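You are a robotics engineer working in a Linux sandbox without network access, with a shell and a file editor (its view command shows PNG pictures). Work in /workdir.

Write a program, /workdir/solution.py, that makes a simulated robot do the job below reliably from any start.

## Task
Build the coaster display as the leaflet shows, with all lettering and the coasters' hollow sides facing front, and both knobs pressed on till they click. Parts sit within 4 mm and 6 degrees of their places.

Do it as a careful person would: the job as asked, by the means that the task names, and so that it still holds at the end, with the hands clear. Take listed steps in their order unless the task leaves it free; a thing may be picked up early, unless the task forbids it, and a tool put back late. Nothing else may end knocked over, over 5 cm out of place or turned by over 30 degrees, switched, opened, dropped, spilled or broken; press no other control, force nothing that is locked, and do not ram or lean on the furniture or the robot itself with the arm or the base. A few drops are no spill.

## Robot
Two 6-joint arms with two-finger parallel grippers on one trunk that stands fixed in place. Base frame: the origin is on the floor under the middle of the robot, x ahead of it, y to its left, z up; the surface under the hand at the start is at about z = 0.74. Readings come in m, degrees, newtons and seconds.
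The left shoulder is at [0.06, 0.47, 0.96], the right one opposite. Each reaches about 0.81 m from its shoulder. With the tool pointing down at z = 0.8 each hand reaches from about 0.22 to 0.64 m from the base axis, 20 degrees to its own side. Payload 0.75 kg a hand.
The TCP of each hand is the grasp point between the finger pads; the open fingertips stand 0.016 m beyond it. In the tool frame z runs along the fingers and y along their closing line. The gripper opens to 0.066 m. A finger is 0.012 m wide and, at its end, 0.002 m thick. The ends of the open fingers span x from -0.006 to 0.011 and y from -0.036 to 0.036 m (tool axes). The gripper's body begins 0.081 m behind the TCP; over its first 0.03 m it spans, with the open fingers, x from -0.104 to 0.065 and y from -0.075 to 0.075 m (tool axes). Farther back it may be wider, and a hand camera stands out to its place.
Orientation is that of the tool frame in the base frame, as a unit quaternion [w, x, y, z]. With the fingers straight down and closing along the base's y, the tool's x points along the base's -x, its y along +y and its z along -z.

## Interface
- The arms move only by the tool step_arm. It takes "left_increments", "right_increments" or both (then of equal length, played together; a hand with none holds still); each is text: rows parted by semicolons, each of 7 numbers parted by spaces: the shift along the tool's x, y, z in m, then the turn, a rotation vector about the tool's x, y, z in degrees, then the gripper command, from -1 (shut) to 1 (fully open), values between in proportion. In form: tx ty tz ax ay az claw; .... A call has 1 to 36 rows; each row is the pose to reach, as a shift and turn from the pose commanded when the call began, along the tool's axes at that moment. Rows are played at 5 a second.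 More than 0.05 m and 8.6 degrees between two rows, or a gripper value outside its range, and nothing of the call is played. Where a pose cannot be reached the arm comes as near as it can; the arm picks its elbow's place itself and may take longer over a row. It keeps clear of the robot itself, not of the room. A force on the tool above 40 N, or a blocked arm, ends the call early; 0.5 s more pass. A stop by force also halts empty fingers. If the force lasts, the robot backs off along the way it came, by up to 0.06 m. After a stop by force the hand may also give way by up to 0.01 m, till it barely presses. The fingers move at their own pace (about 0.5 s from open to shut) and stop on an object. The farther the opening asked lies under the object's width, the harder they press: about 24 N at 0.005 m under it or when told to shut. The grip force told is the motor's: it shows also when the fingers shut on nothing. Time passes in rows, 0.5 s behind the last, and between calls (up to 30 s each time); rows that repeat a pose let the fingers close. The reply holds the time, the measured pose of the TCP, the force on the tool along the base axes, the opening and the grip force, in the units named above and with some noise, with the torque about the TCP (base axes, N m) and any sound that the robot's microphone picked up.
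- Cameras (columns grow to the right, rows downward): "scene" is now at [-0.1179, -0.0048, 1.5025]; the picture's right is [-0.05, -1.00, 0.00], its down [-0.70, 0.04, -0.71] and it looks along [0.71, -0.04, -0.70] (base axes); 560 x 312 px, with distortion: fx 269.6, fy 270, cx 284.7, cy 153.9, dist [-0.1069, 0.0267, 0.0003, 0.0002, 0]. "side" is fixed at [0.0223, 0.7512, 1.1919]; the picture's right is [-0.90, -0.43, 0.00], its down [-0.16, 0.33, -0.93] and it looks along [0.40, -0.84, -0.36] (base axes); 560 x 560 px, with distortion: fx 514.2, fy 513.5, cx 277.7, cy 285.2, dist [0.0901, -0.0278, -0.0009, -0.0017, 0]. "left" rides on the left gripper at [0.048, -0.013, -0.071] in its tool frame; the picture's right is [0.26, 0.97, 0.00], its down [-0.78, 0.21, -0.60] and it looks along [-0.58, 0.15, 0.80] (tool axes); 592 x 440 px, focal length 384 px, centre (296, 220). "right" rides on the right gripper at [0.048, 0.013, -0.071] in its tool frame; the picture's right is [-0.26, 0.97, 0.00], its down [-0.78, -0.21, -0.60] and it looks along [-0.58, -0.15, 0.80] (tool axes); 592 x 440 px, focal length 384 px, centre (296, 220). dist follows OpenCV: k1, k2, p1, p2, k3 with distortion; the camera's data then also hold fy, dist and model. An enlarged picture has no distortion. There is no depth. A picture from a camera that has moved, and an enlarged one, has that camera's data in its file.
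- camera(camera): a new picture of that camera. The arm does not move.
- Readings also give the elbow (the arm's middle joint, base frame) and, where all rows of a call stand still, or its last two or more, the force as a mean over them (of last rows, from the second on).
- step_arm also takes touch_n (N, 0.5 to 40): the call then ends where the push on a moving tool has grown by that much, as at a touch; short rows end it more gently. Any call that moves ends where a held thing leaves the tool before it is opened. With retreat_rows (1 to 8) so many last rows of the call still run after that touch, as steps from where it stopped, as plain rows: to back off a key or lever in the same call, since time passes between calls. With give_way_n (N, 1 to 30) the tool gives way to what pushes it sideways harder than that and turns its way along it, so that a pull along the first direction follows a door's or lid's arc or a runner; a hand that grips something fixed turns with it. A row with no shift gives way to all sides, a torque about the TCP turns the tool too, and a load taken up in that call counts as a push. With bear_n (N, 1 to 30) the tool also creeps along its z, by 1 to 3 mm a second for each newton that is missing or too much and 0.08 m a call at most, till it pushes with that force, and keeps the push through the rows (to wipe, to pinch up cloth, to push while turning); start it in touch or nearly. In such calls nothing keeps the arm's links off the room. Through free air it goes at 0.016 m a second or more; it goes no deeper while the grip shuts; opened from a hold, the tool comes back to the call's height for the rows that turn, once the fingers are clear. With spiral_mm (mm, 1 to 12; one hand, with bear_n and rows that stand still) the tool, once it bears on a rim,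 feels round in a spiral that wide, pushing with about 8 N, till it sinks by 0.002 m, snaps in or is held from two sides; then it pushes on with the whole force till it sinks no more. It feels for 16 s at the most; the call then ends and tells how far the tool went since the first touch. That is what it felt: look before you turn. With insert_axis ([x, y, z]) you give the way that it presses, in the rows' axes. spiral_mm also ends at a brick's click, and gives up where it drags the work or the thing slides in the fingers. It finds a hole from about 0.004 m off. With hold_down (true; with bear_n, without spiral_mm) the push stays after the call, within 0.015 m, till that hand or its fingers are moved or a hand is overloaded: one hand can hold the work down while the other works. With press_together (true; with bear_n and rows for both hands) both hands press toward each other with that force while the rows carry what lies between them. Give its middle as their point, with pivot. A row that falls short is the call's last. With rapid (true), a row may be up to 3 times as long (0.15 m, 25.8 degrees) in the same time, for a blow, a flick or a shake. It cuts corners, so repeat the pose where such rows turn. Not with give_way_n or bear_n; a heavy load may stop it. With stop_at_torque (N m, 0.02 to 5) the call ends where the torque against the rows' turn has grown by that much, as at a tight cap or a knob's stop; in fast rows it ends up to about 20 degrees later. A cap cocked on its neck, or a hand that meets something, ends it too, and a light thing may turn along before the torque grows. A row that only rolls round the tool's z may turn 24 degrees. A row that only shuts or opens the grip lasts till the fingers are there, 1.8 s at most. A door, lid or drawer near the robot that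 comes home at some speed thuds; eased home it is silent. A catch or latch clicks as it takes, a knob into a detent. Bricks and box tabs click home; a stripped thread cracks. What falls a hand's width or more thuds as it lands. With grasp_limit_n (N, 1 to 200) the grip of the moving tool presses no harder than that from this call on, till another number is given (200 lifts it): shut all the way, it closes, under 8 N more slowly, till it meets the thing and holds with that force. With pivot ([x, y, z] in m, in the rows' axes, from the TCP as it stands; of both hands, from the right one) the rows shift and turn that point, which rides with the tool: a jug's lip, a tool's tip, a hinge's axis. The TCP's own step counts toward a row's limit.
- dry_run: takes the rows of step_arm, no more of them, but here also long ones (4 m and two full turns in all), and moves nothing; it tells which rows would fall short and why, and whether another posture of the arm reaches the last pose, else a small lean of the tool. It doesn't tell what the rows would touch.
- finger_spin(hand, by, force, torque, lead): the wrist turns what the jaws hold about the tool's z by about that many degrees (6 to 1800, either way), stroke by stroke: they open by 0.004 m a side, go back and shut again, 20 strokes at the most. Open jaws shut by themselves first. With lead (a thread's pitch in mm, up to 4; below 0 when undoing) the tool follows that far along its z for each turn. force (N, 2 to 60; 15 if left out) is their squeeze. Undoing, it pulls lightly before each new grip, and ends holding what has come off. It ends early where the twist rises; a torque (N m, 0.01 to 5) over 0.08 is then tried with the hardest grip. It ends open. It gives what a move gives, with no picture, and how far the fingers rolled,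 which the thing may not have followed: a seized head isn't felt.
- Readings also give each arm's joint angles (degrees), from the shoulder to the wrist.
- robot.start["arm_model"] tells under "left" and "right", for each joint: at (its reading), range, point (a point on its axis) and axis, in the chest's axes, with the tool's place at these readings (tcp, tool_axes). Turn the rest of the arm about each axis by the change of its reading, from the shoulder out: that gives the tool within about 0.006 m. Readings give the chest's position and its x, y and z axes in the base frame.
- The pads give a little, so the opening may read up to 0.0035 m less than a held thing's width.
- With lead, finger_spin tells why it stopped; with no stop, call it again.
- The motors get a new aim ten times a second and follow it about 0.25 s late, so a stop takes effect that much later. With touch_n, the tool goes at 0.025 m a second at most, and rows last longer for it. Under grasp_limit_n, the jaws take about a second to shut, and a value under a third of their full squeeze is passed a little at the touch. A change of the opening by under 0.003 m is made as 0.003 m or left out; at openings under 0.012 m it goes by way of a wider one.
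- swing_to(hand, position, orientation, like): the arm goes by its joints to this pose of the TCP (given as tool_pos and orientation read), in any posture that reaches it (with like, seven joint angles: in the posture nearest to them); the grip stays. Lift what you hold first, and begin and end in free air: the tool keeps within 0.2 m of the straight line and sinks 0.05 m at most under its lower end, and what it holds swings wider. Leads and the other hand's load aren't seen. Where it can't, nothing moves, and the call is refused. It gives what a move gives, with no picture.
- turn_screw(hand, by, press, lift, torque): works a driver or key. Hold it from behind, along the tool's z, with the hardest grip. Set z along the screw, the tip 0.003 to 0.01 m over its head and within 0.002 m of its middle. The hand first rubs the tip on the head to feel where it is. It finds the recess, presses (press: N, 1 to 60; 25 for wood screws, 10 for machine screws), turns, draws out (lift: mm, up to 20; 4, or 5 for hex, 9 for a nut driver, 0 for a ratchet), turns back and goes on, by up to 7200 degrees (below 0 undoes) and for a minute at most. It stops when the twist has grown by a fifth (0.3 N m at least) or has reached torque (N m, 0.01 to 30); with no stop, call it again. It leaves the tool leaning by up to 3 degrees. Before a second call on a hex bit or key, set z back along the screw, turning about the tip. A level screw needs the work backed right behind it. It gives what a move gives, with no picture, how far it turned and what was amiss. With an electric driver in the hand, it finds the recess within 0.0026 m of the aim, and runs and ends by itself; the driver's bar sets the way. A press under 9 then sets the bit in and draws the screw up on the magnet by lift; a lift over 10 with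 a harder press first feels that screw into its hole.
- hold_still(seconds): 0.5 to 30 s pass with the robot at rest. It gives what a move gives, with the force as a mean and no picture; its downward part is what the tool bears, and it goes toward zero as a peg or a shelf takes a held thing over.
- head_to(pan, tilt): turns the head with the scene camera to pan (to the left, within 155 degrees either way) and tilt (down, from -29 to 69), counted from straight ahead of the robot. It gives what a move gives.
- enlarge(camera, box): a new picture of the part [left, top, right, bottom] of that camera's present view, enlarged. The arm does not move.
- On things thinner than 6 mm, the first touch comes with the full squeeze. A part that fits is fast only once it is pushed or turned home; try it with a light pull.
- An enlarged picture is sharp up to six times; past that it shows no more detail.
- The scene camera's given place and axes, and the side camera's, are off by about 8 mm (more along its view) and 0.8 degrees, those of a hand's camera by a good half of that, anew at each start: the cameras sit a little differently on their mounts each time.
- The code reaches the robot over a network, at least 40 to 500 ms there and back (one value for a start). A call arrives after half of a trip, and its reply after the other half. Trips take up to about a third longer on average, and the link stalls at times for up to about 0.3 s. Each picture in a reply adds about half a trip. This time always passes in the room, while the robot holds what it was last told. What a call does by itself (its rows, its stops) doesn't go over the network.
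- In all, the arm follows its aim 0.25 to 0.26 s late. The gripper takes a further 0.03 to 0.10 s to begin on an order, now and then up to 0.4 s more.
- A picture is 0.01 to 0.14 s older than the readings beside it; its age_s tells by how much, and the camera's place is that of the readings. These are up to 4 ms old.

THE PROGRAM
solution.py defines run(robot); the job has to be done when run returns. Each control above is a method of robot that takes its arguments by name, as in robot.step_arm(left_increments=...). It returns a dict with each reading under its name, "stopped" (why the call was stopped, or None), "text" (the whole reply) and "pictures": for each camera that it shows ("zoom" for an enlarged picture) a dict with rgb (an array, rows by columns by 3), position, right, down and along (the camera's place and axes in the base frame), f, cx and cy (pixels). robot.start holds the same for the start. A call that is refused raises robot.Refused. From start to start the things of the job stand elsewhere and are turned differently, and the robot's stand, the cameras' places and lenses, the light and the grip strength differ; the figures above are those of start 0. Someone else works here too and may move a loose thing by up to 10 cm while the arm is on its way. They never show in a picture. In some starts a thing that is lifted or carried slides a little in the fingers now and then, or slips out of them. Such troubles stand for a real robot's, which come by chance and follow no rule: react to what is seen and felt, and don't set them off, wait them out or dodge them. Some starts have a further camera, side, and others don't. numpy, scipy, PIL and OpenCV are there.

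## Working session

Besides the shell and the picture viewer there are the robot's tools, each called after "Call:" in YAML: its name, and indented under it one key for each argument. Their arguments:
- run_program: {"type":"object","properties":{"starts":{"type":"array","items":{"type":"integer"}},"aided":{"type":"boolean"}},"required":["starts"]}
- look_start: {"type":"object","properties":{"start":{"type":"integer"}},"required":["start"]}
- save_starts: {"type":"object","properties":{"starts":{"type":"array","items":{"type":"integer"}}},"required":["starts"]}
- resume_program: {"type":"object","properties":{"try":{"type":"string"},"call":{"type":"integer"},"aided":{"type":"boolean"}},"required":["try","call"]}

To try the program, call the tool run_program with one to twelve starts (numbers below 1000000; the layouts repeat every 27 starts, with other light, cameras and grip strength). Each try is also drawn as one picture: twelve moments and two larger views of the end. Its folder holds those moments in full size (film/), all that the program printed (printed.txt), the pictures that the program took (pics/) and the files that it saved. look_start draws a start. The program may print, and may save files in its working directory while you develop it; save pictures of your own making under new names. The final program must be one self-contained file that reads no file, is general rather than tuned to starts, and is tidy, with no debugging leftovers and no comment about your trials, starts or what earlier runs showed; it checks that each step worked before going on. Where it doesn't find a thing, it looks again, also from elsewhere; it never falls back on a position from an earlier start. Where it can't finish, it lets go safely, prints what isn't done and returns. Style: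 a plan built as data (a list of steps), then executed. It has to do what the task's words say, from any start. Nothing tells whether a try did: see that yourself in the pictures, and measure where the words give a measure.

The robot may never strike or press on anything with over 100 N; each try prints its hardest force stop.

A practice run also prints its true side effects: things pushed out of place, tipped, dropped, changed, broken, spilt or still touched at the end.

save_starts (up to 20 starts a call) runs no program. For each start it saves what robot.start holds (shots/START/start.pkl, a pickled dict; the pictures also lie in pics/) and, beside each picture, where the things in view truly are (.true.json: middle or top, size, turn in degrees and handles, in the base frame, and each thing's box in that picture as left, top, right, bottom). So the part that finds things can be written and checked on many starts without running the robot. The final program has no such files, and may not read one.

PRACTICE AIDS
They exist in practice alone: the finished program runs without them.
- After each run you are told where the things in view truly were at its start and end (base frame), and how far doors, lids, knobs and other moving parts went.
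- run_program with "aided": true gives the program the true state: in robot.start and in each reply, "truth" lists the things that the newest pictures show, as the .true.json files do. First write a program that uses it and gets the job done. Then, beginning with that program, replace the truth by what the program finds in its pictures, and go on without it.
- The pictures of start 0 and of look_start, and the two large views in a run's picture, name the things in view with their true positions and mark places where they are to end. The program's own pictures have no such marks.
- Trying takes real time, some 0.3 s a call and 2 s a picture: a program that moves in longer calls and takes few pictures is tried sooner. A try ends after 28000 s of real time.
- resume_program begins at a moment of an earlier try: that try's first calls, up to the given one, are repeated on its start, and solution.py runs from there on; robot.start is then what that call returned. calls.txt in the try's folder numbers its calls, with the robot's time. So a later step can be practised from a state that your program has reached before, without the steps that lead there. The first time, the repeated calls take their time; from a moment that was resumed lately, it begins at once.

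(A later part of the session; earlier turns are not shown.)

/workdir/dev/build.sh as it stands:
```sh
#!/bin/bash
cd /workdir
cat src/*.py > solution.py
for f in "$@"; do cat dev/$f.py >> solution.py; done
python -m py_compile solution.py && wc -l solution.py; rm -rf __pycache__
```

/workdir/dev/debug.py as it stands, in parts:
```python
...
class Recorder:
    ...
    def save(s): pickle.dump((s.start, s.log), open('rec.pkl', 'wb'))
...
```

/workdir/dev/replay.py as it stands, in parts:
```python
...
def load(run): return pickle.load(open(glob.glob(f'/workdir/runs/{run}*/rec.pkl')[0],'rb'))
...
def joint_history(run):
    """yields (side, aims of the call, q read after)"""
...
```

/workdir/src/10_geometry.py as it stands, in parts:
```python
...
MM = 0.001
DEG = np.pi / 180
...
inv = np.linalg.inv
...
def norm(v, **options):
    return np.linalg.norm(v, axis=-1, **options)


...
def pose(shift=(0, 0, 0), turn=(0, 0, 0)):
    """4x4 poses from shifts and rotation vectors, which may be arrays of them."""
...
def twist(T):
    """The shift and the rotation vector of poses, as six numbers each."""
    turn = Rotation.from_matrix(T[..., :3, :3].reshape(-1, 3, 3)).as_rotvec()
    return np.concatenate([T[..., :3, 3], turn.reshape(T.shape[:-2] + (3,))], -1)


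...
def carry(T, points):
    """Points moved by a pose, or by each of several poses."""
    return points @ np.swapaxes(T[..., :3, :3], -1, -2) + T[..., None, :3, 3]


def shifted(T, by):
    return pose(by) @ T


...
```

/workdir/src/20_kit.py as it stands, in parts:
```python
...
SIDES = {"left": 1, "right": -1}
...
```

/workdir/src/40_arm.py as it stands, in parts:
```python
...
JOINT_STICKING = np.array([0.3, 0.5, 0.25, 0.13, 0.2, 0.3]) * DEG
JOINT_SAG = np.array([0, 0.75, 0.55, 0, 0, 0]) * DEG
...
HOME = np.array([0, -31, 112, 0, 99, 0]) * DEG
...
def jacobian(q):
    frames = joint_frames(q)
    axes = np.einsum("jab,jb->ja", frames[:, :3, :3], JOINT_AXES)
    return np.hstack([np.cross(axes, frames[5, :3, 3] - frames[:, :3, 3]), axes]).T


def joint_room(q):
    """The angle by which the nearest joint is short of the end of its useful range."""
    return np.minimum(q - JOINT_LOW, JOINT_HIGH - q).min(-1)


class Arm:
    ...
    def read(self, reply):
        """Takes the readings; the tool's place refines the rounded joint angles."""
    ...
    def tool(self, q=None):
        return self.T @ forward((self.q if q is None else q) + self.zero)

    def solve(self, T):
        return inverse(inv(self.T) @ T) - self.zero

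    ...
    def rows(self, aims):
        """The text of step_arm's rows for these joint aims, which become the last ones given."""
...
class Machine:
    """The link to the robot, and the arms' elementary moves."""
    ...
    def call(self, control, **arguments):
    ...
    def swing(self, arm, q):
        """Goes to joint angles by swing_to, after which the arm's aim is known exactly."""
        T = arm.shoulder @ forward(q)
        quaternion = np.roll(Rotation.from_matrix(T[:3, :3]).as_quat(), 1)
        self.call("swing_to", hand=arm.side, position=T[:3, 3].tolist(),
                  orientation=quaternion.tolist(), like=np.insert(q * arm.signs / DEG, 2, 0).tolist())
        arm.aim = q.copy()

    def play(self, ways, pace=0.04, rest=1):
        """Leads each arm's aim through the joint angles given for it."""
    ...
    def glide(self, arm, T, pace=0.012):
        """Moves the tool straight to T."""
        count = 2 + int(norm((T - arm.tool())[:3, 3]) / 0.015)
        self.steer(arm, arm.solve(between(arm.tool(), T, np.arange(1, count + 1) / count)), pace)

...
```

View /workdir/dev/a.png

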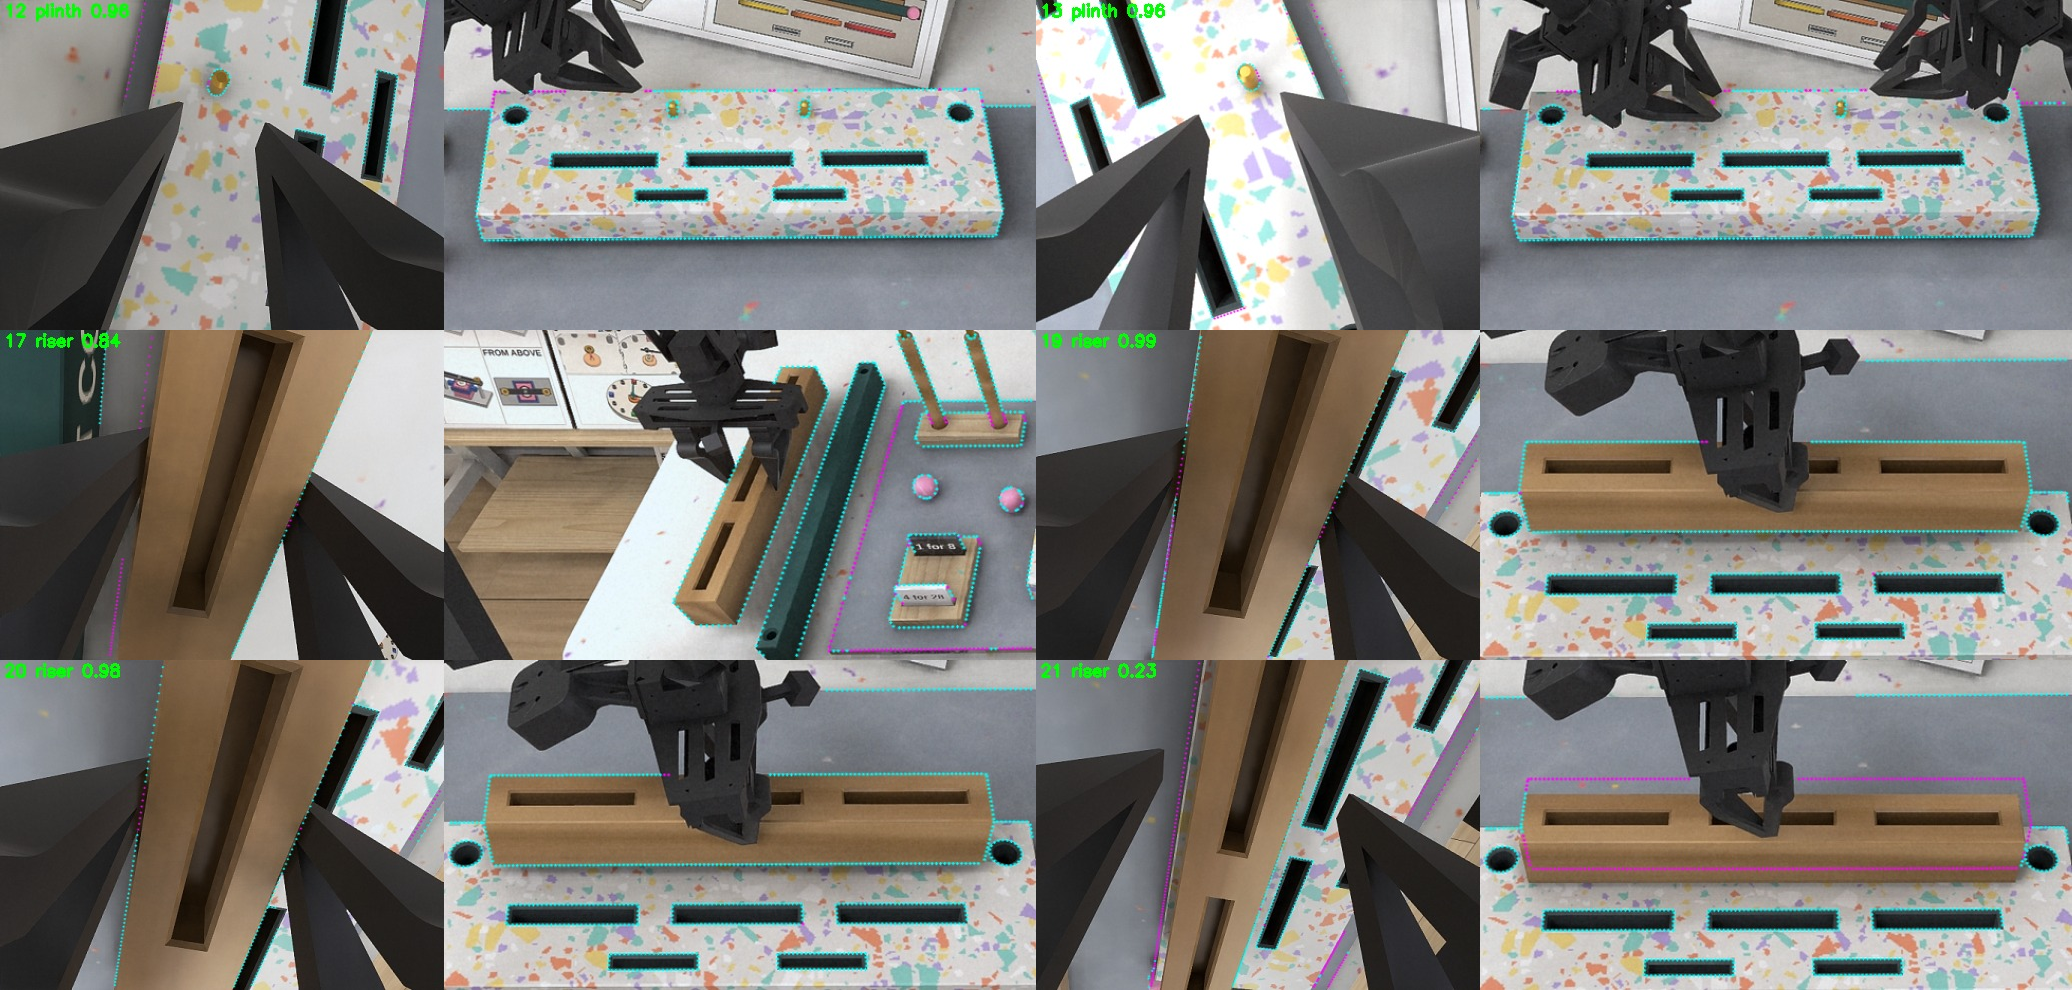

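```bash
cd /workdir && cat > dev/y.py <<'E'
exec(open('dev/replay.py').read())
H=list(joint_history(sys.argv[1]))
prev={}
out=[]
for s,old,aims,q,r in H:
    if s in prev:
        out.append((s,len(aims),(aims[-1]-old)/DEG,(q-prev[s])/DEG,(aims[-1]-q)/DEG))
    prev[s]=q
f=lambda v:' '.join('%6.2f'%x for x in v)
for o in out[int(sys.argv[2]):int(sys.argv[3])]: print(o[0][0],'%2d'%o[1],'daim',f(o[2]),'| dq',f(o[3]),'| lead',f(o[4]))
E
python dev/y.py 011 25 62;echo; python dev/y.py 011 -26 -1
```

```text
l 23 daim -60.41  66.82 -29.03  -8.27 -46.51 -150.31 | dq -59.95  67.06 -28.63  -8.28 -46.45 -149.70 | lead  -0.26  -0.50  -0.87   0.02  -0.11  -0.61
l  5 daim  -0.40   2.94  -0.54  -0.19  -2.63  -0.48 | dq  -0.14   2.79  -0.33  -0.31  -2.62  -0.20 | lead  -0.51  -0.35  -1.07   0.15  -0.12  -0.89
l  4 daim  -0.29   0.27  -0.41   0.52   0.07  -0.34 | dq  -0.51   0.42  -0.77   0.70   0.31  -0.90 | lead  -0.29  -0.51  -0.72  -0.03  -0.37  -0.33
l  7 daim   0.04   2.71  -0.32  -0.84  -2.51   1.24 | dq   0.01   2.69  -0.21  -1.10  -2.71   1.20 | lead  -0.27  -0.48  -0.83   0.22  -0.17  -0.29
l  7 daim   0.03   0.02  -0.11   0.77   0.67  -1.16 | dq  -0.04   0.04  -0.07   0.59   0.11  -0.70 | lead  -0.21  -0.50  -0.86   0.41   0.39  -0.76
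l  4 daim   0.00  -0.00   0.00  -0.00  -0.00   0.00 | dq   0.01  -0.00   0.00  -0.10   0.10   0.00 | lead  -0.22  -0.50  -0.87   0.50   0.29  -0.76
l 17 daim  -0.06  -7.60  -2.39   0.66   8.95  -1.12 | dq  -0.09  -5.93  -2.00   1.20   9.11  -1.80 | lead  -0.19  -2.16  -1.26  -0.04   0.12  -0.08
l 36 daim  58.44  -7.83  30.28   3.64  -3.61 147.70 | dq  58.00  -9.59  29.13   3.40  -3.39 147.60 | lead   0.25  -0.40  -0.11   0.21  -0.10   0.02
l  1 daim   0.00   0.00   0.00  -0.00   0.00   0.00 | dq   0.03   0.06   0.05   0.01  -0.12   0.00 | lead   0.22  -0.46  -0.16   0.19   0.02   0.02
l  7 daim   0.69   1.10   2.10  -0.19  -2.71   0.28 | dq   0.51   1.19   1.87   0.00  -2.72   0.10 | lead   0.40  -0.55   0.08   0.00   0.03   0.20
l  3 daim   0.10   0.05   0.24  -0.15  -0.15   0.11 | dq   0.02   0.03   0.45   0.01  -0.28   0.00 | lead   0.47  -0.53  -0.14  -0.16   0.15   0.32
l  6 daim   0.01   0.05  -0.81  -0.18   0.55   0.09 | dq   0.05  -0.00  -0.04  -0.02   0.68   0.00 | lead   0.43  -0.48  -0.91  -0.32   0.02   0.41
l  7 daim  -0.04   0.06  -0.27  -0.16  -0.93   0.09 | dq   0.12   0.13  -0.36  -0.39  -0.69   0.10 | lead   0.27  -0.55  -0.82  -0.09  -0.22   0.40
l  9 daim  -0.72  -0.07   0.59   0.49   0.56  -0.01 | dq  -0.02   0.07   0.01   0.09  -0.08   0.30 | lead  -0.42  -0.70  -0.23   0.31   0.43   0.09
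l  9 daim  -0.13  -1.07   0.09   0.14   0.25  -0.90 | dq  -0.08   0.05   0.00   0.01   0.58  -0.20 | lead  -0.47  -1.81  -0.14   0.44   0.09  -0.61
l  7 daim  -0.05   1.52   0.12   0.12  -1.49  -0.09 | dq  -0.28   0.22   0.03   0.51  -1.21  -0.70 | lead  -0.25  -0.51  -0.06   0.05  -0.18   0.00
l  4 daim   0.82   0.30   0.09  -0.65   0.53   1.21 | dq   0.15   0.07   0.04  -0.42   0.20   0.60 | lead   0.43  -0.28  -0.01  -0.17   0.15   0.61
l  4 daim  -0.52  -0.49  -0.56   0.15  -0.16  -0.66 | dq   0.00   0.00  -0.01  -0.00  -0.01   0.00 | lead  -0.10  -0.77  -0.56  -0.02  -0.01  -0.04
l  4 daim   0.00   0.00   0.00   0.00   0.00   0.00 | dq  -0.03  -0.03   0.04  -0.01  -0.26   0.00 | lead  -0.07  -0.74  -0.60  -0.01   0.25  -0.04
l  8 daim   0.63  -5.59  -2.58   0.25   7.83  -0.10 | dq   0.11  -4.80  -2.21   0.40   7.89  -0.30 | lead   0.45  -1.53  -0.97  -0.17   0.19   0.16
l  4 daim  -0.00   0.00  -0.00  -0.00   0.00  -0.00 | dq   0.27  -0.15  -0.10  -0.17   0.12   0.10 | lead   0.18  -1.38  -0.86   0.00   0.07   0.06
l 29 daim -50.79  21.11 -40.65  -5.37   3.12 -138.41 | dq -50.58  20.35 -41.59  -5.30   3.28 -138.60 | lead  -0.04  -0.63   0.08  -0.07  -0.08   0.24
l  6 daim  -0.32   2.67   0.42  -0.14  -2.43   0.23 | dq  -0.00   2.62   0.65  -0.30  -2.16   0.50 | lead  -0.36  -0.58  -0.16   0.09  -0.35  -0.02
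l  8 daim  -0.25   0.16  -0.91   0.49  -0.24  -0.82 | dq  -0.20   0.27  -0.17   0.50  -0.45  -0.50 | lead  -0.40  -0.70  -0.90   0.08  -0.14  -0.35
l 14 daim  -0.05  -1.12  -0.24  -0.53   0.60   0.88 | dq  -0.21  -0.04  -0.23  -0.20   0.07   0.00 | lead  -0.24  -1.78  -0.91  -0.24   0.39   0.53
l  9 daim  -0.06   3.60  -0.72  -0.17  -2.26   0.30 | dq  -0.02   2.50  -0.83  -0.41  -1.62   0.70 | lead  -0.28  -0.68  -0.80  -0.01  -0.24   0.14
l  7 daim  -0.04   0.10   0.61   0.50  -0.23  -1.00 | dq  -0.01   0.15  -0.06   0.30  -0.09  -0.20 | lead  -0.32  -0.73  -0.12   0.19  -0.39  -0.66
l  4 daim   0.00   0.00  -0.00  -0.00   0.00   0.00 | dq  -0.10  -0.00   0.06  -0.00  -0.23  -0.10 | lead  -0.22  -0.73  -0.19   0.19  -0.16  -0.56
l 10 daim  -0.02  -3.93  -1.46   0.27   4.26  -0.52 | dq  -0.06  -1.92  -0.24   0.48   3.98  -0.80 | lead  -0.18  -2.73  -1.41  -0.02   0.12  -0.28
l 35 daim  59.98 -20.01  44.97   6.33  -6.68 147.48 | dq  59.44 -22.39  44.12   6.21  -6.79 147.20 | lead   0.36  -0.35  -0.55   0.10   0.23   0.00
l  7 daim   1.10   2.36   0.09  -1.26  -1.24   1.68 | dq   1.09   2.47   0.06  -0.91  -1.01   1.40 | lead   0.37  -0.45  -0.53  -0.26  -0.00   0.28
l  7 daim  -0.72  -0.07   0.01  -0.41  -0.29   0.11 | dq   0.00   0.25   0.05  -0.20  -0.49   0.00 | lead  -0.35  -0.77  -0.57  -0.47   0.19   0.39
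l 10 daim  -0.12  -1.25  -0.04  -0.21   0.60   0.11 | dq  -0.24   0.02  -0.12  -0.52   0.68   0.60 | lead  -0.23  -2.04  -0.49  -0.16   0.11  -0.10
l 10 daim   0.72  -0.34   0.08   0.57  -0.89  -1.09 | dq   0.25  -0.23  -0.02   0.22  -0.50  -0.70 | lead   0.23  -2.15  -0.39   0.19  -0.28  -0.49
l  8 daim  -0.73  -0.11   0.10   0.09   0.01   0.81 | dq  -0.32  -0.39   0.01   0.19  -0.30   0.20 | lead  -0.18  -1.87  -0.31   0.08   0.04   0.12
l 13 daim   0.79   1.28   0.09  -0.36   0.70   0.01 | dq   0.32   0.14   0.01  -0.19   0.69   0.20 | lead   0.29  -0.73  -0.23  -0.09   0.04  -0.08
l  7 daim  -0.80   0.22   0.16   0.75  -0.96  -1.19 | dq  -0.09   0.14   0.11   0.50  -0.97  -0.70 | lead  -0.41  -0.66  -0.17   0.16   0.06  -0.56

l  9 daim  -0.75  -0.06  -0.07   0.00   0.52   0.96 | dq  -0.26  -0.07   0.19   0.27   0.58   0.10 | lead  -0.30  -1.53  -0.20  -0.01  -0.11   0.51
l 10 daim   0.70   0.01  -0.69  -0.53  -0.86   0.26 | dq   0.05  -0.02  -0.32  -0.48  -0.61   0.60 | lead   0.35  -1.49  -0.57  -0.06  -0.37   0.16
l  6 daim   0.05   0.03   0.05   0.47   0.55  -0.94 | dq   0.20  -0.01  -0.07   0.40   0.42  -0.40 | lead   0.21  -1.46  -0.45   0.01  -0.24  -0.38
l  4 daim   0.00   0.00   0.00   0.00   0.00   0.00 | dq   0.15  -0.03  -0.04   0.02  -0.01  -0.30 | lead   0.05  -1.42  -0.41  -0.01  -0.23  -0.08
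l  8 daim   0.02  -4.33  -0.69  -0.06   4.92   0.73 | dq  -0.04  -3.54  -0.30  -0.12   4.77   0.50 | lead   0.11  -2.21  -0.80   0.04  -0.08   0.15
l 36 daim -58.24  21.18 -65.19  -6.14  26.59 -146.77 | dq -57.81  20.34 -66.45  -5.90  27.21 -146.60 | lead  -0.32  -1.37   0.47  -0.20  -0.70  -0.02
l  4 daim   0.05   0.22  16.53  -0.24 -16.68   1.56 | dq  -0.00   0.44  16.11  -0.30 -16.66   1.50 | lead  -0.26  -1.58   0.88  -0.14  -0.73   0.04
l  5 daim   0.01   0.50   1.17  -0.95  -1.41   0.42 | dq  -0.01   0.10   1.97  -0.81  -1.93   0.40 | lead  -0.24  -1.18   0.08  -0.28  -0.21   0.05
l  8 daim   0.04   0.53  -1.53  -0.11   0.97  -0.00 | dq  -0.00   0.19  -0.12  -0.00   0.69   0.00 | lead  -0.19  -0.85  -1.34  -0.39   0.07   0.05
l  7 daim   0.04   0.34  -0.92  -0.11  -0.52  -0.00 | dq   0.01   0.78  -1.56  -0.50  -0.36   0.00 | lead  -0.16  -1.29  -0.69  -0.01  -0.10   0.04
l 11 daim   0.03  -1.44   1.14   0.65   0.63  -0.00 | dq  -0.01   0.02   0.72   0.70   0.60   0.10 | lead  -0.12  -2.75  -0.26  -0.06  -0.07  -0.06
l 10 daim   0.04  -0.46  -0.07  -0.57  -0.77  -0.69 | dq  -0.02  -0.32   0.07  -0.41  -0.72  -0.50 | lead  -0.05  -2.89  -0.40  -0.22  -0.11  -0.25
l  7 daim   0.07  -0.15  -0.57   0.36   0.75   1.00 | dq   0.01  -0.15   0.00   0.00   0.38   0.40 | lead   0.00  -2.89  -0.97   0.13   0.26   0.34
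l 15 daim   0.76   1.81  -1.46  -1.49   1.57   0.64 | dq   0.51  -0.01  -1.38  -1.10   1.82   0.70 | lead   0.25  -1.07  -1.05  -0.26   0.01   0.28
l  9 daim  -0.03   0.92  -0.29  -0.04  -0.62  -0.69 | dq   0.09   0.81  -0.28  -0.30  -0.48   0.00 | lead   0.13  -0.96  -1.07   0.00  -0.13  -0.41
l  8 daim  -0.69   0.11  -0.02   0.53   0.66  -0.09 | dq  -0.09   0.27  -0.11   0.60   0.91  -0.50 | lead  -0.47  -1.12  -0.97  -0.07  -0.37  -0.00
l 12 daim  -0.03  -1.16   0.59  -0.60  -1.04   1.01 | dq  -0.18   0.06   0.04  -0.40  -1.23   0.90 | lead  -0.32  -2.34  -0.43  -0.27  -0.18   0.10
l 10 daim   0.75  -0.22   0.05   0.06   0.99  -1.09 | dq   0.16   0.00  -0.07  -0.01   1.08  -1.00 | lead   0.26  -2.56  -0.30  -0.20  -0.27   0.01
l  9 daim  -0.01   1.26   0.60   0.02  -1.83   1.24 | dq   0.02  -0.04   0.54   0.11  -1.85   1.00 | lead   0.23  -1.27  -0.25  -0.29  -0.26   0.26
l  7 daim  -0.03   0.87   0.54  -0.23  -0.65  -0.80 | dq   0.16   0.18   0.12  -0.42  -0.16  -0.10 | lead   0.04  -0.58   0.17  -0.11  -0.74  -0.44
l  9 daim  -0.74   0.99   0.64   0.50  -1.00  -0.02 | dq  -0.03  -0.13   0.34   0.02  -0.36  -0.20 | lead  -0.67   0.55   0.48   0.36  -1.38  -0.27
l  8 daim  -0.16   1.12   0.31   0.21  -0.65   0.78 | dq  -0.04  -0.09   0.36   0.09  -0.56   0.10 | lead  -0.79   1.75   0.43   0.48  -1.47   0.41
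l  9 daim   0.79  -2.34  -1.27  -0.41   1.54  -0.42 | dq  -0.01   0.33  -0.71  -0.00   0.88   0.10 | lead   0.00  -0.91  -0.14   0.07  -0.82  -0.11
l  4 daim   0.00   0.00  -0.00   0.00   0.00  -0.00 | dq  -0.00   0.11  -0.06  -0.00  -0.36   0.00 | lead   0.00  -1.02  -0.08   0.08  -0.46  -0.11
l  7 daim   0.58  -4.18  -0.85   0.43   5.06  -0.29 | dq   0.34  -3.03  -0.09   0.51   4.63  -0.40 | lead   0.24  -2.17  -0.84  -0.01  -0.02   0.00
```

```bash
cd /workdir && cat > dev/t2.py <<'E'
def run(robot):
    R = Recorder(robot)
    try:
        m = Machine(R)
        for arm in m.arms: m.swing(arm, HOME)
        arm = m.arms[1]
        T = pose([.40, -.05, 1.0], X * (np.pi + 15 * DEG)) @ pose(turn=Z * np.pi / 2)
        q = arm.solve(T); print(q / DEG)
        m.play({arm: [q]})
        m.call('hold_still', seconds=3)
        q0 = arm.q.copy(); a0 = arm.aim.copy(); print((a0 - q0) / DEG)
        for j, step in ((0, .1), (1, .25), (2, .15), (3, .1), (4, .1), (5, .15), (slice(None), np.array([.1, .25, .15, .1, .1, .15]))):
            out = []
            for s in [1] * 8 + [-1] * 16 + [1] * 8:
                a = arm.aim.copy(); a[j] += s * step * DEG
                m.call('step_arm', right_increments=arm.rows(np.array([a, a])))
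                out.append(np.r_[(arm.aim - a0), arm.q - q0] / DEG)
            np.save('j%s.npy' % (j if isinstance(j, int) else 6), out)
    finally: R.save()
E
dev/build.sh debug t2
```

```text
1442 solution.py
```

Call:
run_program:
  starts: [2]
  aided: true

```text
start 2: the program ran to its end; ended at 233 s after 228 calls; force stops 0; side effects: none; picture: runs/012_start2/film.png
truly, at the start (base frame, m): terrazzo display plinth middle [0.501, 0.001, 0.777], turned -89.0 degrees; slotted oak riser middle [0.376, -0.001, 0.771], turned -89.0 degrees; purple display coaster middle [0.394, -0.321, 0.8], turned -89.0 degrees; blue display coaster middle [0.556, -0.302, 0.8], turned -89.0 degrees; green display coaster middle [0.286, -0.323, 0.8], turned -89.0 degrees; yellow display coaster middle [0.448, -0.304, 0.8], turned -89.0 degrees; orange display coaster middle [0.34, -0.306, 0.8], turned -89.0 degrees; red display coaster middle [0.502, -0.319, 0.8], turned -89.0 degrees; sign post middle [0.525, 0.342, 0.852], turned -89.0 degrees; sign post middle [0.526, 0.272, 0.852], turned -89.0 degrees; header sign middle [0.296, -0.002, 0.769], turned -89.0 degrees; black price tile middle [0.346, 0.303, 0.774], turned -89.0 degrees; white price tile middle [0.286, 0.302, 0.774], turned -89.0 degrees; post knob middle [0.435, 0.34, 0.762], turned -89.0 degrees; post knob middle [0.418, 0.241, 0.762], turned -166.0 degrees; coaster display work board middle [0.416, 0.0, 0.753], turned -89.0 degrees
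truly, at the end (base frame, m): terrazzo display plinth middle [0.501, 0.001, 0.777], turned -89.0 degrees; slotted oak riser middle [0.376, -0.001, 0.771], turned -89.0 degrees; purple display coaster middle [0.394, -0.321, 0.8], turned -89.0 degrees; blue display coaster middle [0.556, -0.302, 0.8], turned -89.0 degrees; green display coaster middle [0.286, -0.323, 0.8], turned -89.0 degrees; yellow display coaster middle [0.448, -0.304, 0.8], turned -89.0 degrees; orange display coaster middle [0.34, -0.306, 0.8], turned -89.0 degrees; red display coaster middle [0.502, -0.319, 0.8], turned -89.0 degrees; sign post middle [0.525, 0.342, 0.852], turned -89.0 degrees; sign post middle [0.526, 0.272, 0.852], turned -89.0 degrees; header sign middle [0.296, -0.002, 0.769], turned -89.0 degrees; black price tile middle [0.346, 0.303, 0.774], turned -89.0 degrees; white price tile middle [0.286, 0.302, 0.774], turned -89.0 degrees; post knob middle [0.435, 0.34, 0.762], turned -89.0 degrees; post knob middle [0.418, 0.241, 0.762], turned -166.0 degrees; coaster display work board middle [0.416, 0.0, 0.753], turned -89.0 degrees
[ 47.28  29.92  59.54  10.28  79.57 -43.61]
[ 0.03 -0.98 -0.24  0.26 -0.41 -0.21]
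```

```bash
cd /workdir && cat > dev/y.py <<'E'
import numpy as np,cv2,glob
d=glob.glob('runs/012*')[0]
im=np.full((840,1500,3),255,np.uint8)
cols=[(255,0,0),(0,160,0),(0,0,255),(200,0,200),(0,170,200),(90,90,90)]
for j in range(6):
    for r,a in enumerate((np.load(f'{d}/j{j}.npy'),np.load(f'{d}/j6.npy'))):
        o=np.array([125+250*j,210+420*r]);sc=np.array([3.6,-(90 if j==1 else 160)])
        for g in (-1,-.5,0,.5,1): cv2.line(im,tuple((o+sc*[-34,g]).astype(int)),tuple((o+sc*[34,g]).astype(int)),(220,220,220))
        x=(np.arange(32)-16)*2
        cv2.polylines(im,[(o+sc*np.c_[x,a[:,j]]).astype(np.int32)],False,(0,0,0))
        for k in range(6):
            if k==j or r==0: cv2.polylines(im,[(o+sc*np.c_[x,a[:,6+k]]).astype(np.int32)],False,cols[k],2 if k==j else 1)
cv2.imwrite('dev/a.png',im)
E
python dev/y.py
```

```text
(no output)
```

View /workdir/dev/a.png

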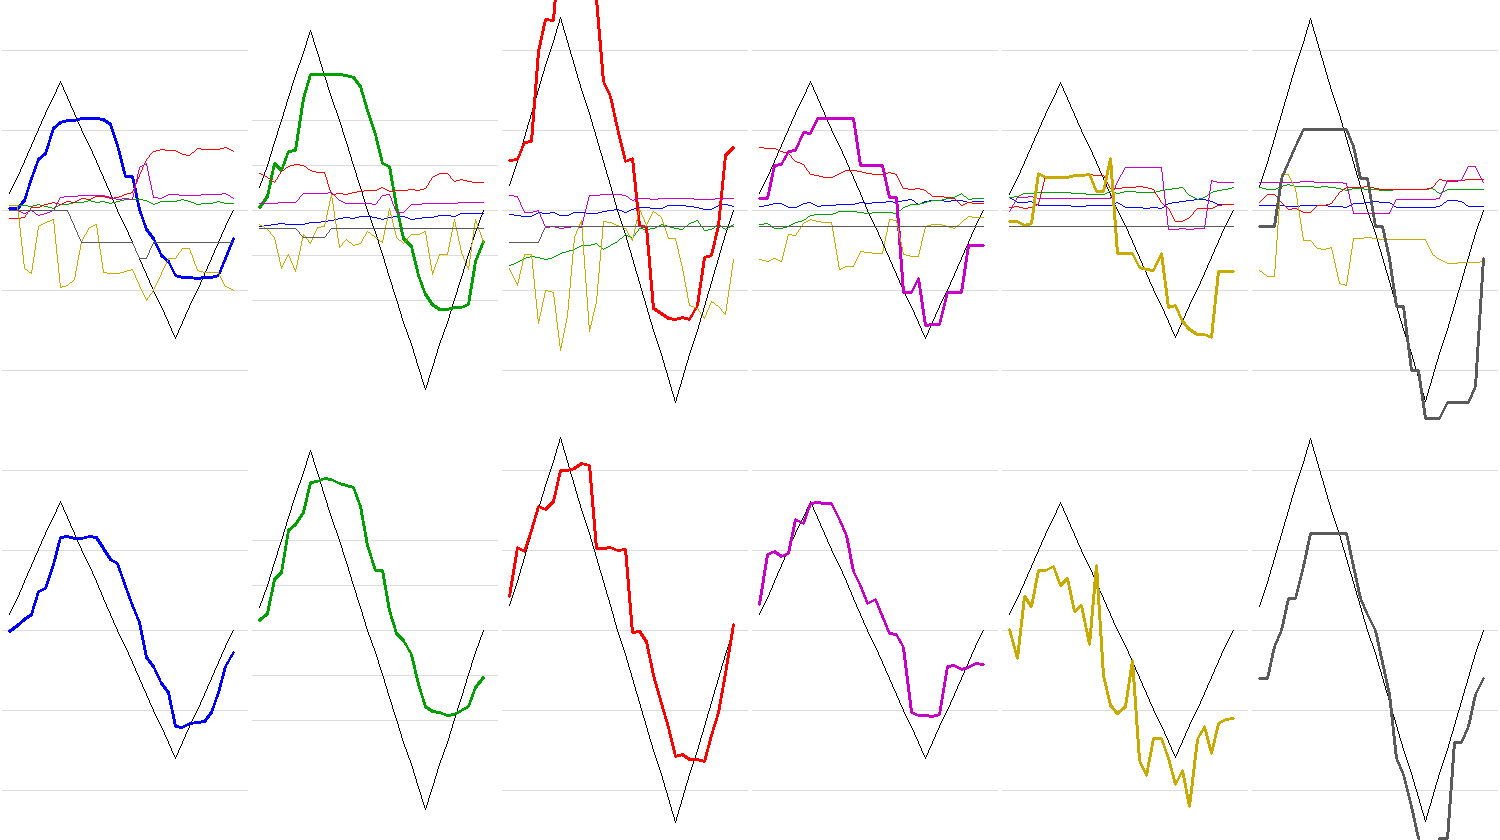

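```bash
cd /workdir && sed 's/tau.*mm/mm/' runs/010_start4/printed.txt | head -30; python - <<'E'
import pickle,glob
s,l=pickle.load(open(glob.glob('/workdir/runs/012*/rec.pkl')[0],'rb'))
print(l[10][1]);print(l[10][2]['text']);print(l[10][2].keys())
E
```

```text
[ 40.86  27.27  67.74  24.39  66.33 -55.35]
arrive err [-0.01  1.13  0.17 -0.21  0.28  0.35] mm [ -0.3   -0.98 -12.5 ]
hold err [-0.01  1.19  0.04 -0.2   0.37  0.25] mm [ -0.21  -0.78 -12.41]
hold err [ 0.    1.23 -0.03 -0.2   0.38  0.25] mm [ -0.1   -0.58 -12.3 ]
hold err [ 0.02  1.28 -0.14 -0.19  0.39  0.25] mm [  0.01  -0.17 -12.12]
same err [ 0.01  1.28 -0.15 -0.19  0.39  0.25] mm [  0.11  -0.18 -12.11]
same err [ 0.02  1.29 -0.16 -0.19  0.38  0.25] mm [  0.1   -0.09 -12.11]
same err [ 0.02  1.29 -0.16 -0.19  0.38  0.25] mm [  0.1   -0.09 -12.11]
down2 err [ 0.01  1.27 -0.35 -0.27  0.41  0.22] mm [  0.71   0.02 -10.81]
down2 err [ 0.03  1.22 -0.3  -0.32  0.41  0.08] mm [  0.49  -0.1  -10.71]
down2 err [ 0.    1.15 -0.32 -0.29  0.53  0.14] mm [  0.29  -0.4  -10.02]
down2 err [ 0.03  1.09 -0.32 -0.35  0.56  0.2 ] mm [ 0.1  -0.49 -9.52]
down2 err [ 0.04  1.06 -0.12 -0.32  0.48  0.16] mm [ -0.4   -0.7  -10.31]
down2 err [ 0.02  1.02 -0.13 -0.29  0.57  0.13] mm [-0.62 -0.91 -9.91]
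down2 err [ 0.01  0.96 -0.28 -0.27  0.53  0.19] mm [-0.1  -0.48 -8.41]
down2 err [ 0.01  0.9  -0.12 -0.34  0.5   0.25] mm [-0.42 -1.01 -8.81]
slow4 err [ 0.02  0.78  0.14 -0.29  0.45  0.08] mm [-1.21 -1.5  -9.21]
slow4 err [-0.01  0.77 -0.01 -0.25  0.47  0.11] mm [-0.72 -1.29 -8.2 ]
slow4 err [-0.01  0.7  -0.1  -0.3   0.52  0.24] mm [-0.59 -1.26 -7.01]
slow4 err [-0.    0.59 -0.08 -0.35  0.58  0.17] mm [-0.83 -1.51 -6.2 ]
slow4 err [-0.03  0.62 -0.15 -0.3   0.62  0.2 ] mm [-0.69 -1.4  -6.  ]
x1 err [ 0.06  0.54  0.13 -0.29  0.42  0.12] mm [-1.57 -1.29 -6.81]
x1 err [ 0.13  0.48  0.45 -0.29  0.26  0.15] mm [-2.69 -1.41 -8.11]
x1 err [ 0.2   0.47  0.67 -0.29  0.19  0.07] mm [-3.65 -1.46 -9.32]
x1 err [ 0.19  0.57  0.82 -0.28  0.32  0.1 ] mm [ -4.48  -2.1  -11.3 ]
x1 err [ 0.26  0.46  0.92 -0.27  0.26  0.12] mm [ -5.1   -1.81 -10.82]
x1 err [ 0.28  0.54  0.89 -0.28  0.21  0.04] mm [ -5.02  -1.51 -11.31]
x1 err [ 0.31  0.62  0.69 -0.27  0.29  0.06] mm [ -4.81  -0.93 -10.99]
x1 err [ 0.33  0.5   0.88 -0.28  0.19  0.08] mm [ -5.29  -1.08 -10.91]
dither err [-0.12  1.31  0.39 -0.17  0.2  -0.22] mm [ -0.68  -2.59 -15.61]
{'right_increments': '-0.000573 0.000734 0.000153 -0.025882 0.000000 -0.096593 1.000000; -0.000573 0.000734 0.000153 -0.025882 0.000000 -0.096593 1.000000'}
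t: 17.6
left_tool_pos: [0.2533, 0.4696, 1.0918]
left_orientation: [-0.006, 0.001, 1.0, -0.001]
left_wrist_force: [1.2, -0.9, 0.1]
left_moment: [0.01, -0.06, 0.01]
left_opening: 0.0659
left_grasp_force: 0.0
left_joint angles: [0.1, -30.5, 0.0, 112.3, 0.1, 99.0, -0.1]
left_elbow: [-0.0411, 0.47, 1.2489]
right_tool_pos: [0.396, -0.0489, 0.9887]
right_orientation: [-0.078, 0.703, -0.701, -0.09]
right_wrist_force: [0.6, -1.0, 0.0]
right_moment: [-0.03, 0.01, 0.02]
right_opening: 0.0659
right_grasp_force: 0.2
right_joint angles: [47.7, 30.9, 0.0, 59.8, 10.0, 79.9, -43.4]
right_elbow: [0.1981, -0.318, 1.1868]
right joints allow a turn about the tool's z of: [210.0, -130.0]
chest position: [0.0002, 0.0, 0.9601]
chest axes: [[1.0, 0.0, 0.0], [0.0, 1.0, 0.0], [0.0, 0.0, 1.0]]
head pan, tilt: [-6.9, 42.8]
dict_keys(['stopped', 'text', 't', 'left_tool_pos', 'left_orientation', 'left_wrist_force', 'left_moment', 'left_opening', 'left_grasp_force', 'left_joint angles', 'left_elbow', 'right_tool_pos', 'right_orientation', 'right_wrist_force', 'right_moment', 'right_opening', 'right_grasp_force', 'right_joint angles', 'right_elbow', "right joints allow a turn about the tool's z of", 'chest position', 'chest axes', 'head pan, tilt', 'truth', 'pictures'])
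```

```bash
cd /workdir && cat > dev/t2.py <<'E'
def run(robot):
    R = Recorder(robot)
    try:
        m = Machine(R)
        for arm in m.arms: m.swing(arm, HOME)
        arm = m.arms[1]
        T = pose([.40, -.05, 1.0], X * (np.pi + 15 * DEG)) @ pose(turn=Z * np.pi / 2)
        q = arm.solve(T)
        m.play({arm: [q]})
        def series(tag, f, n=12):
            out = []
            for i in range(n): f(i); out.append(np.r_[(arm.q - arm.aim) / DEG, (arm.tool() - arm.tool(arm.aim))[:3, 3] / MM])
            out = np.array(out)
            print(tag, 'j3', out[:, 2], '\n     j5', out[:, 4], '\n     step sd', np.diff(out[3:], axis=0).std(0))
        def step(d, rows, rest, **k):
            a = [arm.solve(shifted(arm.tool(arm.aim), np.array(d) * MM * (i + 1) / rows)) for i in range(rows)]
            m.call('step_arm', right_increments=arm.rows(np.array(a + a[-1:] * rest)), **k)
        series('hold', lambda i: m.call('hold_still', seconds=.5))
        series('same', lambda i: step([0, 0, 0], 1, 1))
        series('y.5', lambda i: step([0, .5, 0], 1, 1))
        series('hold', lambda i: m.call('hold_still', seconds=.5))
        series('z-1 1,1', lambda i: step([0, 0, -1], 1, 1))
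        series('z-1 1,5', lambda i: step([0, 0, -1], 1, 5))
        series('z-1 4,0', lambda i: step([0, 0, -1], 4, 0))
        series('z-4 8,0', lambda i: step([0, 0, -4], 8, 0))
        m.play({arm: [q]})
        series('z-4 2,1', lambda i: step([0, 0, -4], 2, 1))
        m.play({arm: [q]})
        series('z-4 touch', lambda i: step([0, 0, -4], 2, 1, touch_n=30))
    finally: R.save()
E
dev/build.sh debug t2
```

```text
1453 solution.py
```

Call:
run_program:
  starts: [2]
  aided: true

```text
start 2: the program ran to its end; ended at 164 s after 125 calls; force stops 0; side effects: none; picture: runs/013_start2/film.png
truly, at the start (base frame, m): terrazzo display plinth middle [0.501, 0.001, 0.777], turned -89.0 degrees; slotted oak riser middle [0.376, -0.001, 0.771], turned -89.0 degrees; purple display coaster middle [0.394, -0.321, 0.8], turned -89.0 degrees; blue display coaster middle [0.556, -0.302, 0.8], turned -89.0 degrees; green display coaster middle [0.286, -0.323, 0.8], turned -89.0 degrees; yellow display coaster middle [0.448, -0.304, 0.8], turned -89.0 degrees; orange display coaster middle [0.34, -0.306, 0.8], turned -89.0 degrees; red display coaster middle [0.502, -0.319, 0.8], turned -89.0 degrees; sign post middle [0.525, 0.342, 0.852], turned -89.0 degrees; sign post middle [0.526, 0.272, 0.852], turned -89.0 degrees; header sign middle [0.296, -0.002, 0.769], turned -89.0 degrees; black price tile middle [0.346, 0.303, 0.774], turned -89.0 degrees; white price tile middle [0.286, 0.302, 0.774], turned -89.0 degrees; post knob middle [0.435, 0.34, 0.762], turned -89.0 degrees; post knob middle [0.418, 0.241, 0.762], turned -166.0 degrees; coaster display work board middle [0.416, 0.0, 0.753], turned -89.0 degrees
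truly, at the end (base frame, m): terrazzo display plinth middle [0.501, 0.001, 0.777], turned -89.0 degrees; slotted oak riser middle [0.376, -0.001, 0.771], turned -89.0 degrees; purple display coaster middle [0.394, -0.321, 0.8], turned -89.0 degrees; blue display coaster middle [0.556, -0.302, 0.8], turned -89.0 degrees; green display coaster middle [0.286, -0.323, 0.8], turned -89.0 degrees; yellow display coaster middle [0.448, -0.304, 0.8], turned -89.0 degrees; orange display coaster middle [0.34, -0.306, 0.8], turned -89.0 degrees; red display coaster middle [0.502, -0.319, 0.8], turned -89.0 degrees; sign post middle [0.525, 0.342, 0.852], turned -89.0 degrees; sign post middle [0.526, 0.272, 0.852], turned -89.0 degrees; header sign middle [0.296, -0.002, 0.769], turned -89.0 degrees; black price tile middle [0.346, 0.303, 0.774], turned -89.0 degrees; white price tile middle [0.286, 0.302, 0.774], turned -89.0 degrees; post knob middle [0.435, 0.34, 0.762], turned -89.0 degrees; post knob middle [0.418, 0.241, 0.762], turned -166.0 degrees; coaster display work board middle [0.416, 0.0, 0.753], turned -89.0 degrees
hold j3 [0.32 0.26 0.24 0.2  0.18 0.15 0.13 0.09 0.07 0.07 0.06 0.06] 
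     j5 [0.4  0.43 0.41 0.45 0.43 0.44 0.42 0.46 0.44 0.44 0.43 0.43] 
     step sd [0.01 0.01 0.01 0.03 0.02 0.   0.06 0.04 0.07]
same j3 [-0.04 -0.04 -0.08 -0.08 -0.08 -0.08 -0.09 -0.09 -0.13 -0.14 -0.14 -0.14] 
     j5 [0.51 0.5  0.51 0.51 0.51 0.5  0.49 0.49 0.53 0.51 0.51 0.51] 
     step sd [0.01 0.01 0.01 0.   0.02 0.   0.06 0.03 0.07]
y.5 j3 [0.02 0.16 0.29 0.44 0.54 0.69 0.68 0.82 0.95 0.92 1.   0.63] 
     j5 [0.45 0.38 0.34 0.28 0.25 0.19 0.27 0.2  0.12 0.06 0.05 0.37] 
     step sd [0.03 0.08 0.16 0.02 0.12 0.07 0.24 0.33 0.5 ]
hold j3 [0.61 0.55 0.54 0.51 0.46 0.44 0.44 0.4  0.35 0.34 0.33 0.33] 
     j5 [0.35 0.36 0.35 0.33 0.35 0.35 0.33 0.34 0.37 0.35 0.34 0.34] 
     step sd [0.   0.01 0.02 0.   0.02 0.   0.03 0.04 0.08]
z-1 1,1 j3 [ 0.13 -0.07 -0.23 -0.14 -0.32 -0.43 -0.24 -0.35 -0.4  -0.47 -0.1  -0.27] 
     j5 [0.53 0.41 0.54 0.41 0.61 0.58 0.48 0.55 0.58 0.58 0.31 0.5 ] 
     step sd [0.01 0.01 0.18 0.   0.14 0.   0.16 0.24 1.08]
z-1 1,5 j3 [-0.01  0.26  0.09 -0.03  0.08 -0.01 -0.01  0.4   0.32  0.21  0.19  0.04] 
     j5 [0.45 0.27 0.45 0.41 0.38 0.46 0.4  0.16 0.13 0.27 0.2  0.33] 
     step sd [0.01 0.02 0.17 0.   0.11 0.05 0.24 0.24 0.93]
z-1 4,0 j3 [0.23 0.35 0.44 0.35 0.66 0.54 0.48 0.34 0.24 0.19 0.25 0.19] 
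     j5 [0.27 0.24 0.06 0.11 0.07 0.19 0.06 0.24 0.19 0.16 0.26 0.22] 
     step sd [0.01 0.01 0.14 0.03 0.1  0.05 0.37 0.42 0.74]
z-4 8,0 j3 [ 0.51  0.3   0.02  0.36  0.32  0.2  -0.14  0.56  0.37  0.01 -0.1   0.15] 
     j5 [0.12 0.22 0.28 0.06 0.19 0.18 0.33 0.07 0.11 0.23 0.34 0.15] 
     step sd [0.01 0.07 0.33 0.05 0.14 0.07 0.65 0.79 1.65]
z-4 2,1 j3 [ 0.86  0.33  0.52  0.49  0.34  0.2   0.1   0.17 -0.02 -0.04 -0.01  0.19] 
     j5 [ 0.14  0.12 -0.02 -0.02  0.2   0.16  0.11  0.12  0.14  0.21  0.28  0.12] 
     step sd [0.02 0.03 0.12 0.04 0.1  0.07 0.27 0.34 0.55]
z-4 touch j3 [-0.03  0.16  0.21 -0.18  0.41  0.32  0.32  0.36  0.17 -0.04 -0.02  0.11] 
     j5 [ 0.19  0.13  0.04  0.28  0.   -0.01 -0.05 -0.07  0.14  0.21  0.29  0.06] 
     step sd [0.02 0.01 0.24 0.04 0.15 0.1  0.36 0.45 1.35]
```

```bash
cd /workdir && cat > dev/t2.py <<'E'
from scipy.optimize import lsq_linear
def ease(m, arm, T, points, P):
    tool = arm.tool(); J = np.kron(np.eye(2), arm.T[:3, :3]) @ jacobian(arm.q + arm.zero)
    now = carry(tool, points); w = np.array([1, 1, P['wz']]) / np.sqrt(len(points))
    A = [(J[:3] + np.cross(J[3:].T, p - tool[:3, 3]).T) * w[:, None] for p in now] + [J[3:] * P['wr']]
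    b = [*((carry(T, points) - now) * w), twist(T @ inv(tool))[3:] * P['wr']]
    full = arm.solve(T) - arm.q
    level = np.array([1, 0, 0, 0, 0, 1], bool)
    free = level | (abs(full) > P['free'] * DEG)
    low, high = (s * np.where(free | (s * arm.stuck > .6), 1, 1e-9) for s in (-1, 1))
    d = lsq_linear(np.vstack(A + [np.eye(6) * .01]), np.concatenate(b + [np.zeros(6)]), (low, high), method='bvls').x
    moving = abs(d) > P['dead'] * DEG * np.array([1, 1, 1, 1, 1, 3])
    lead = moving * (np.sign(d) - arm.stuck) * JOINT_STICKING
    end = np.where(level, arm.q + d, arm.aim + d * P['g'] + lead)
    mid = np.where(level, end + moving * np.sign(d) * JOINT_STICKING * P['pulse'], end)
    n = P['n']; share = np.arange(1, n + 1)[:, None] / n
    rows = np.where(level, mid, arm.aim + share * (mid - arm.aim))
    m.call('step_arm', **{arm.side + '_increments': arm.rows(np.vstack([rows, end]))})
def run(robot):
    R = Recorder(robot)
    try:
        m = Machine(R)
        for arm in m.arms: m.swing(arm, HOME)
        base = dict(wz=.4, wr=.03, free=.5, dead=.03, g=1, pulse=1, n=3)
        res = {}
        for arm in m.arms:
            s = SIDES[arm.side]; rng = np.random.default_rng(1)
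            for p, t, pts in (([.40, 0, .92], 10, [[.16, 0, .04], [-.16, 0, .04]]), ([.36, -.1 * s, .92], 25, [[0, 0, .09]]), ([.40, -.17 * s, 1.0], 60, None), ([.45, .3 * s, .98], 5, [[0, 0, .02]])):
                T = pose(p, X * (np.pi - s * t * DEG)) @ pose(turn=Z * -s * np.pi / 2)
                if joint_room(arm.solve(T)) < 0: T = T @ pose(turn=Z * np.pi)
                pts = np.array(pts) if pts else carry(inv(T), np.array([p]) - Z * .12)
                for name, ch in (('glide', None), ('base', {}), ('pulse.6', dict(pulse=.6)), ('g.7', dict(g=.7)), ('free1', dict(free=1)), ('n5', dict(n=5, pulse=.7))):
                    q = arm.solve(shifted(T, Z * .03))
                    m.play({arm: [q - JOINT_SAG + rng.normal(size=6) * .04 - np.array([0, .05, 0, 0, 0, 0]), q - JOINT_SAG]}, .03)
                    m.glide(arm, shifted(T, Z * .018), .003); out = []
                    for h in (15, 12, 9, 6, 3, 0, -3):
                        G = shifted(T, Z * h * MM)
                        if ch is None: m.glide(arm, G, .002)
                        else: ease(m, arm, G, pts, {**base, **ch})
                        e = (carry(arm.tool(), pts) - carry(G, pts)) / MM
                        out.append([norm(e[:, :2]).max(), abs(e[:, 2].mean()), norm(twist(inv(G) @ arm.tool())[3:]) / DEG])
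                    res.setdefault(name, []).append(out)
            m.play({arm: [HOME]})
        for k, v in res.items():
            v = np.array(v); print(k, 'lat by step', np.sqrt((v[..., 0] ** 2).mean(0)), 'by pose', np.sqrt((v[:, 3:, 0] ** 2).mean(1)), 'max %.1f z %.1f rot %.1f' % (v[:, 3:, 0].max(), v[:, 3:, 1].mean(), v[:, 3:, 2].mean()))
    finally: R.save()
E
dev/build.sh debug t2
```

```text
1469 solution.py
```

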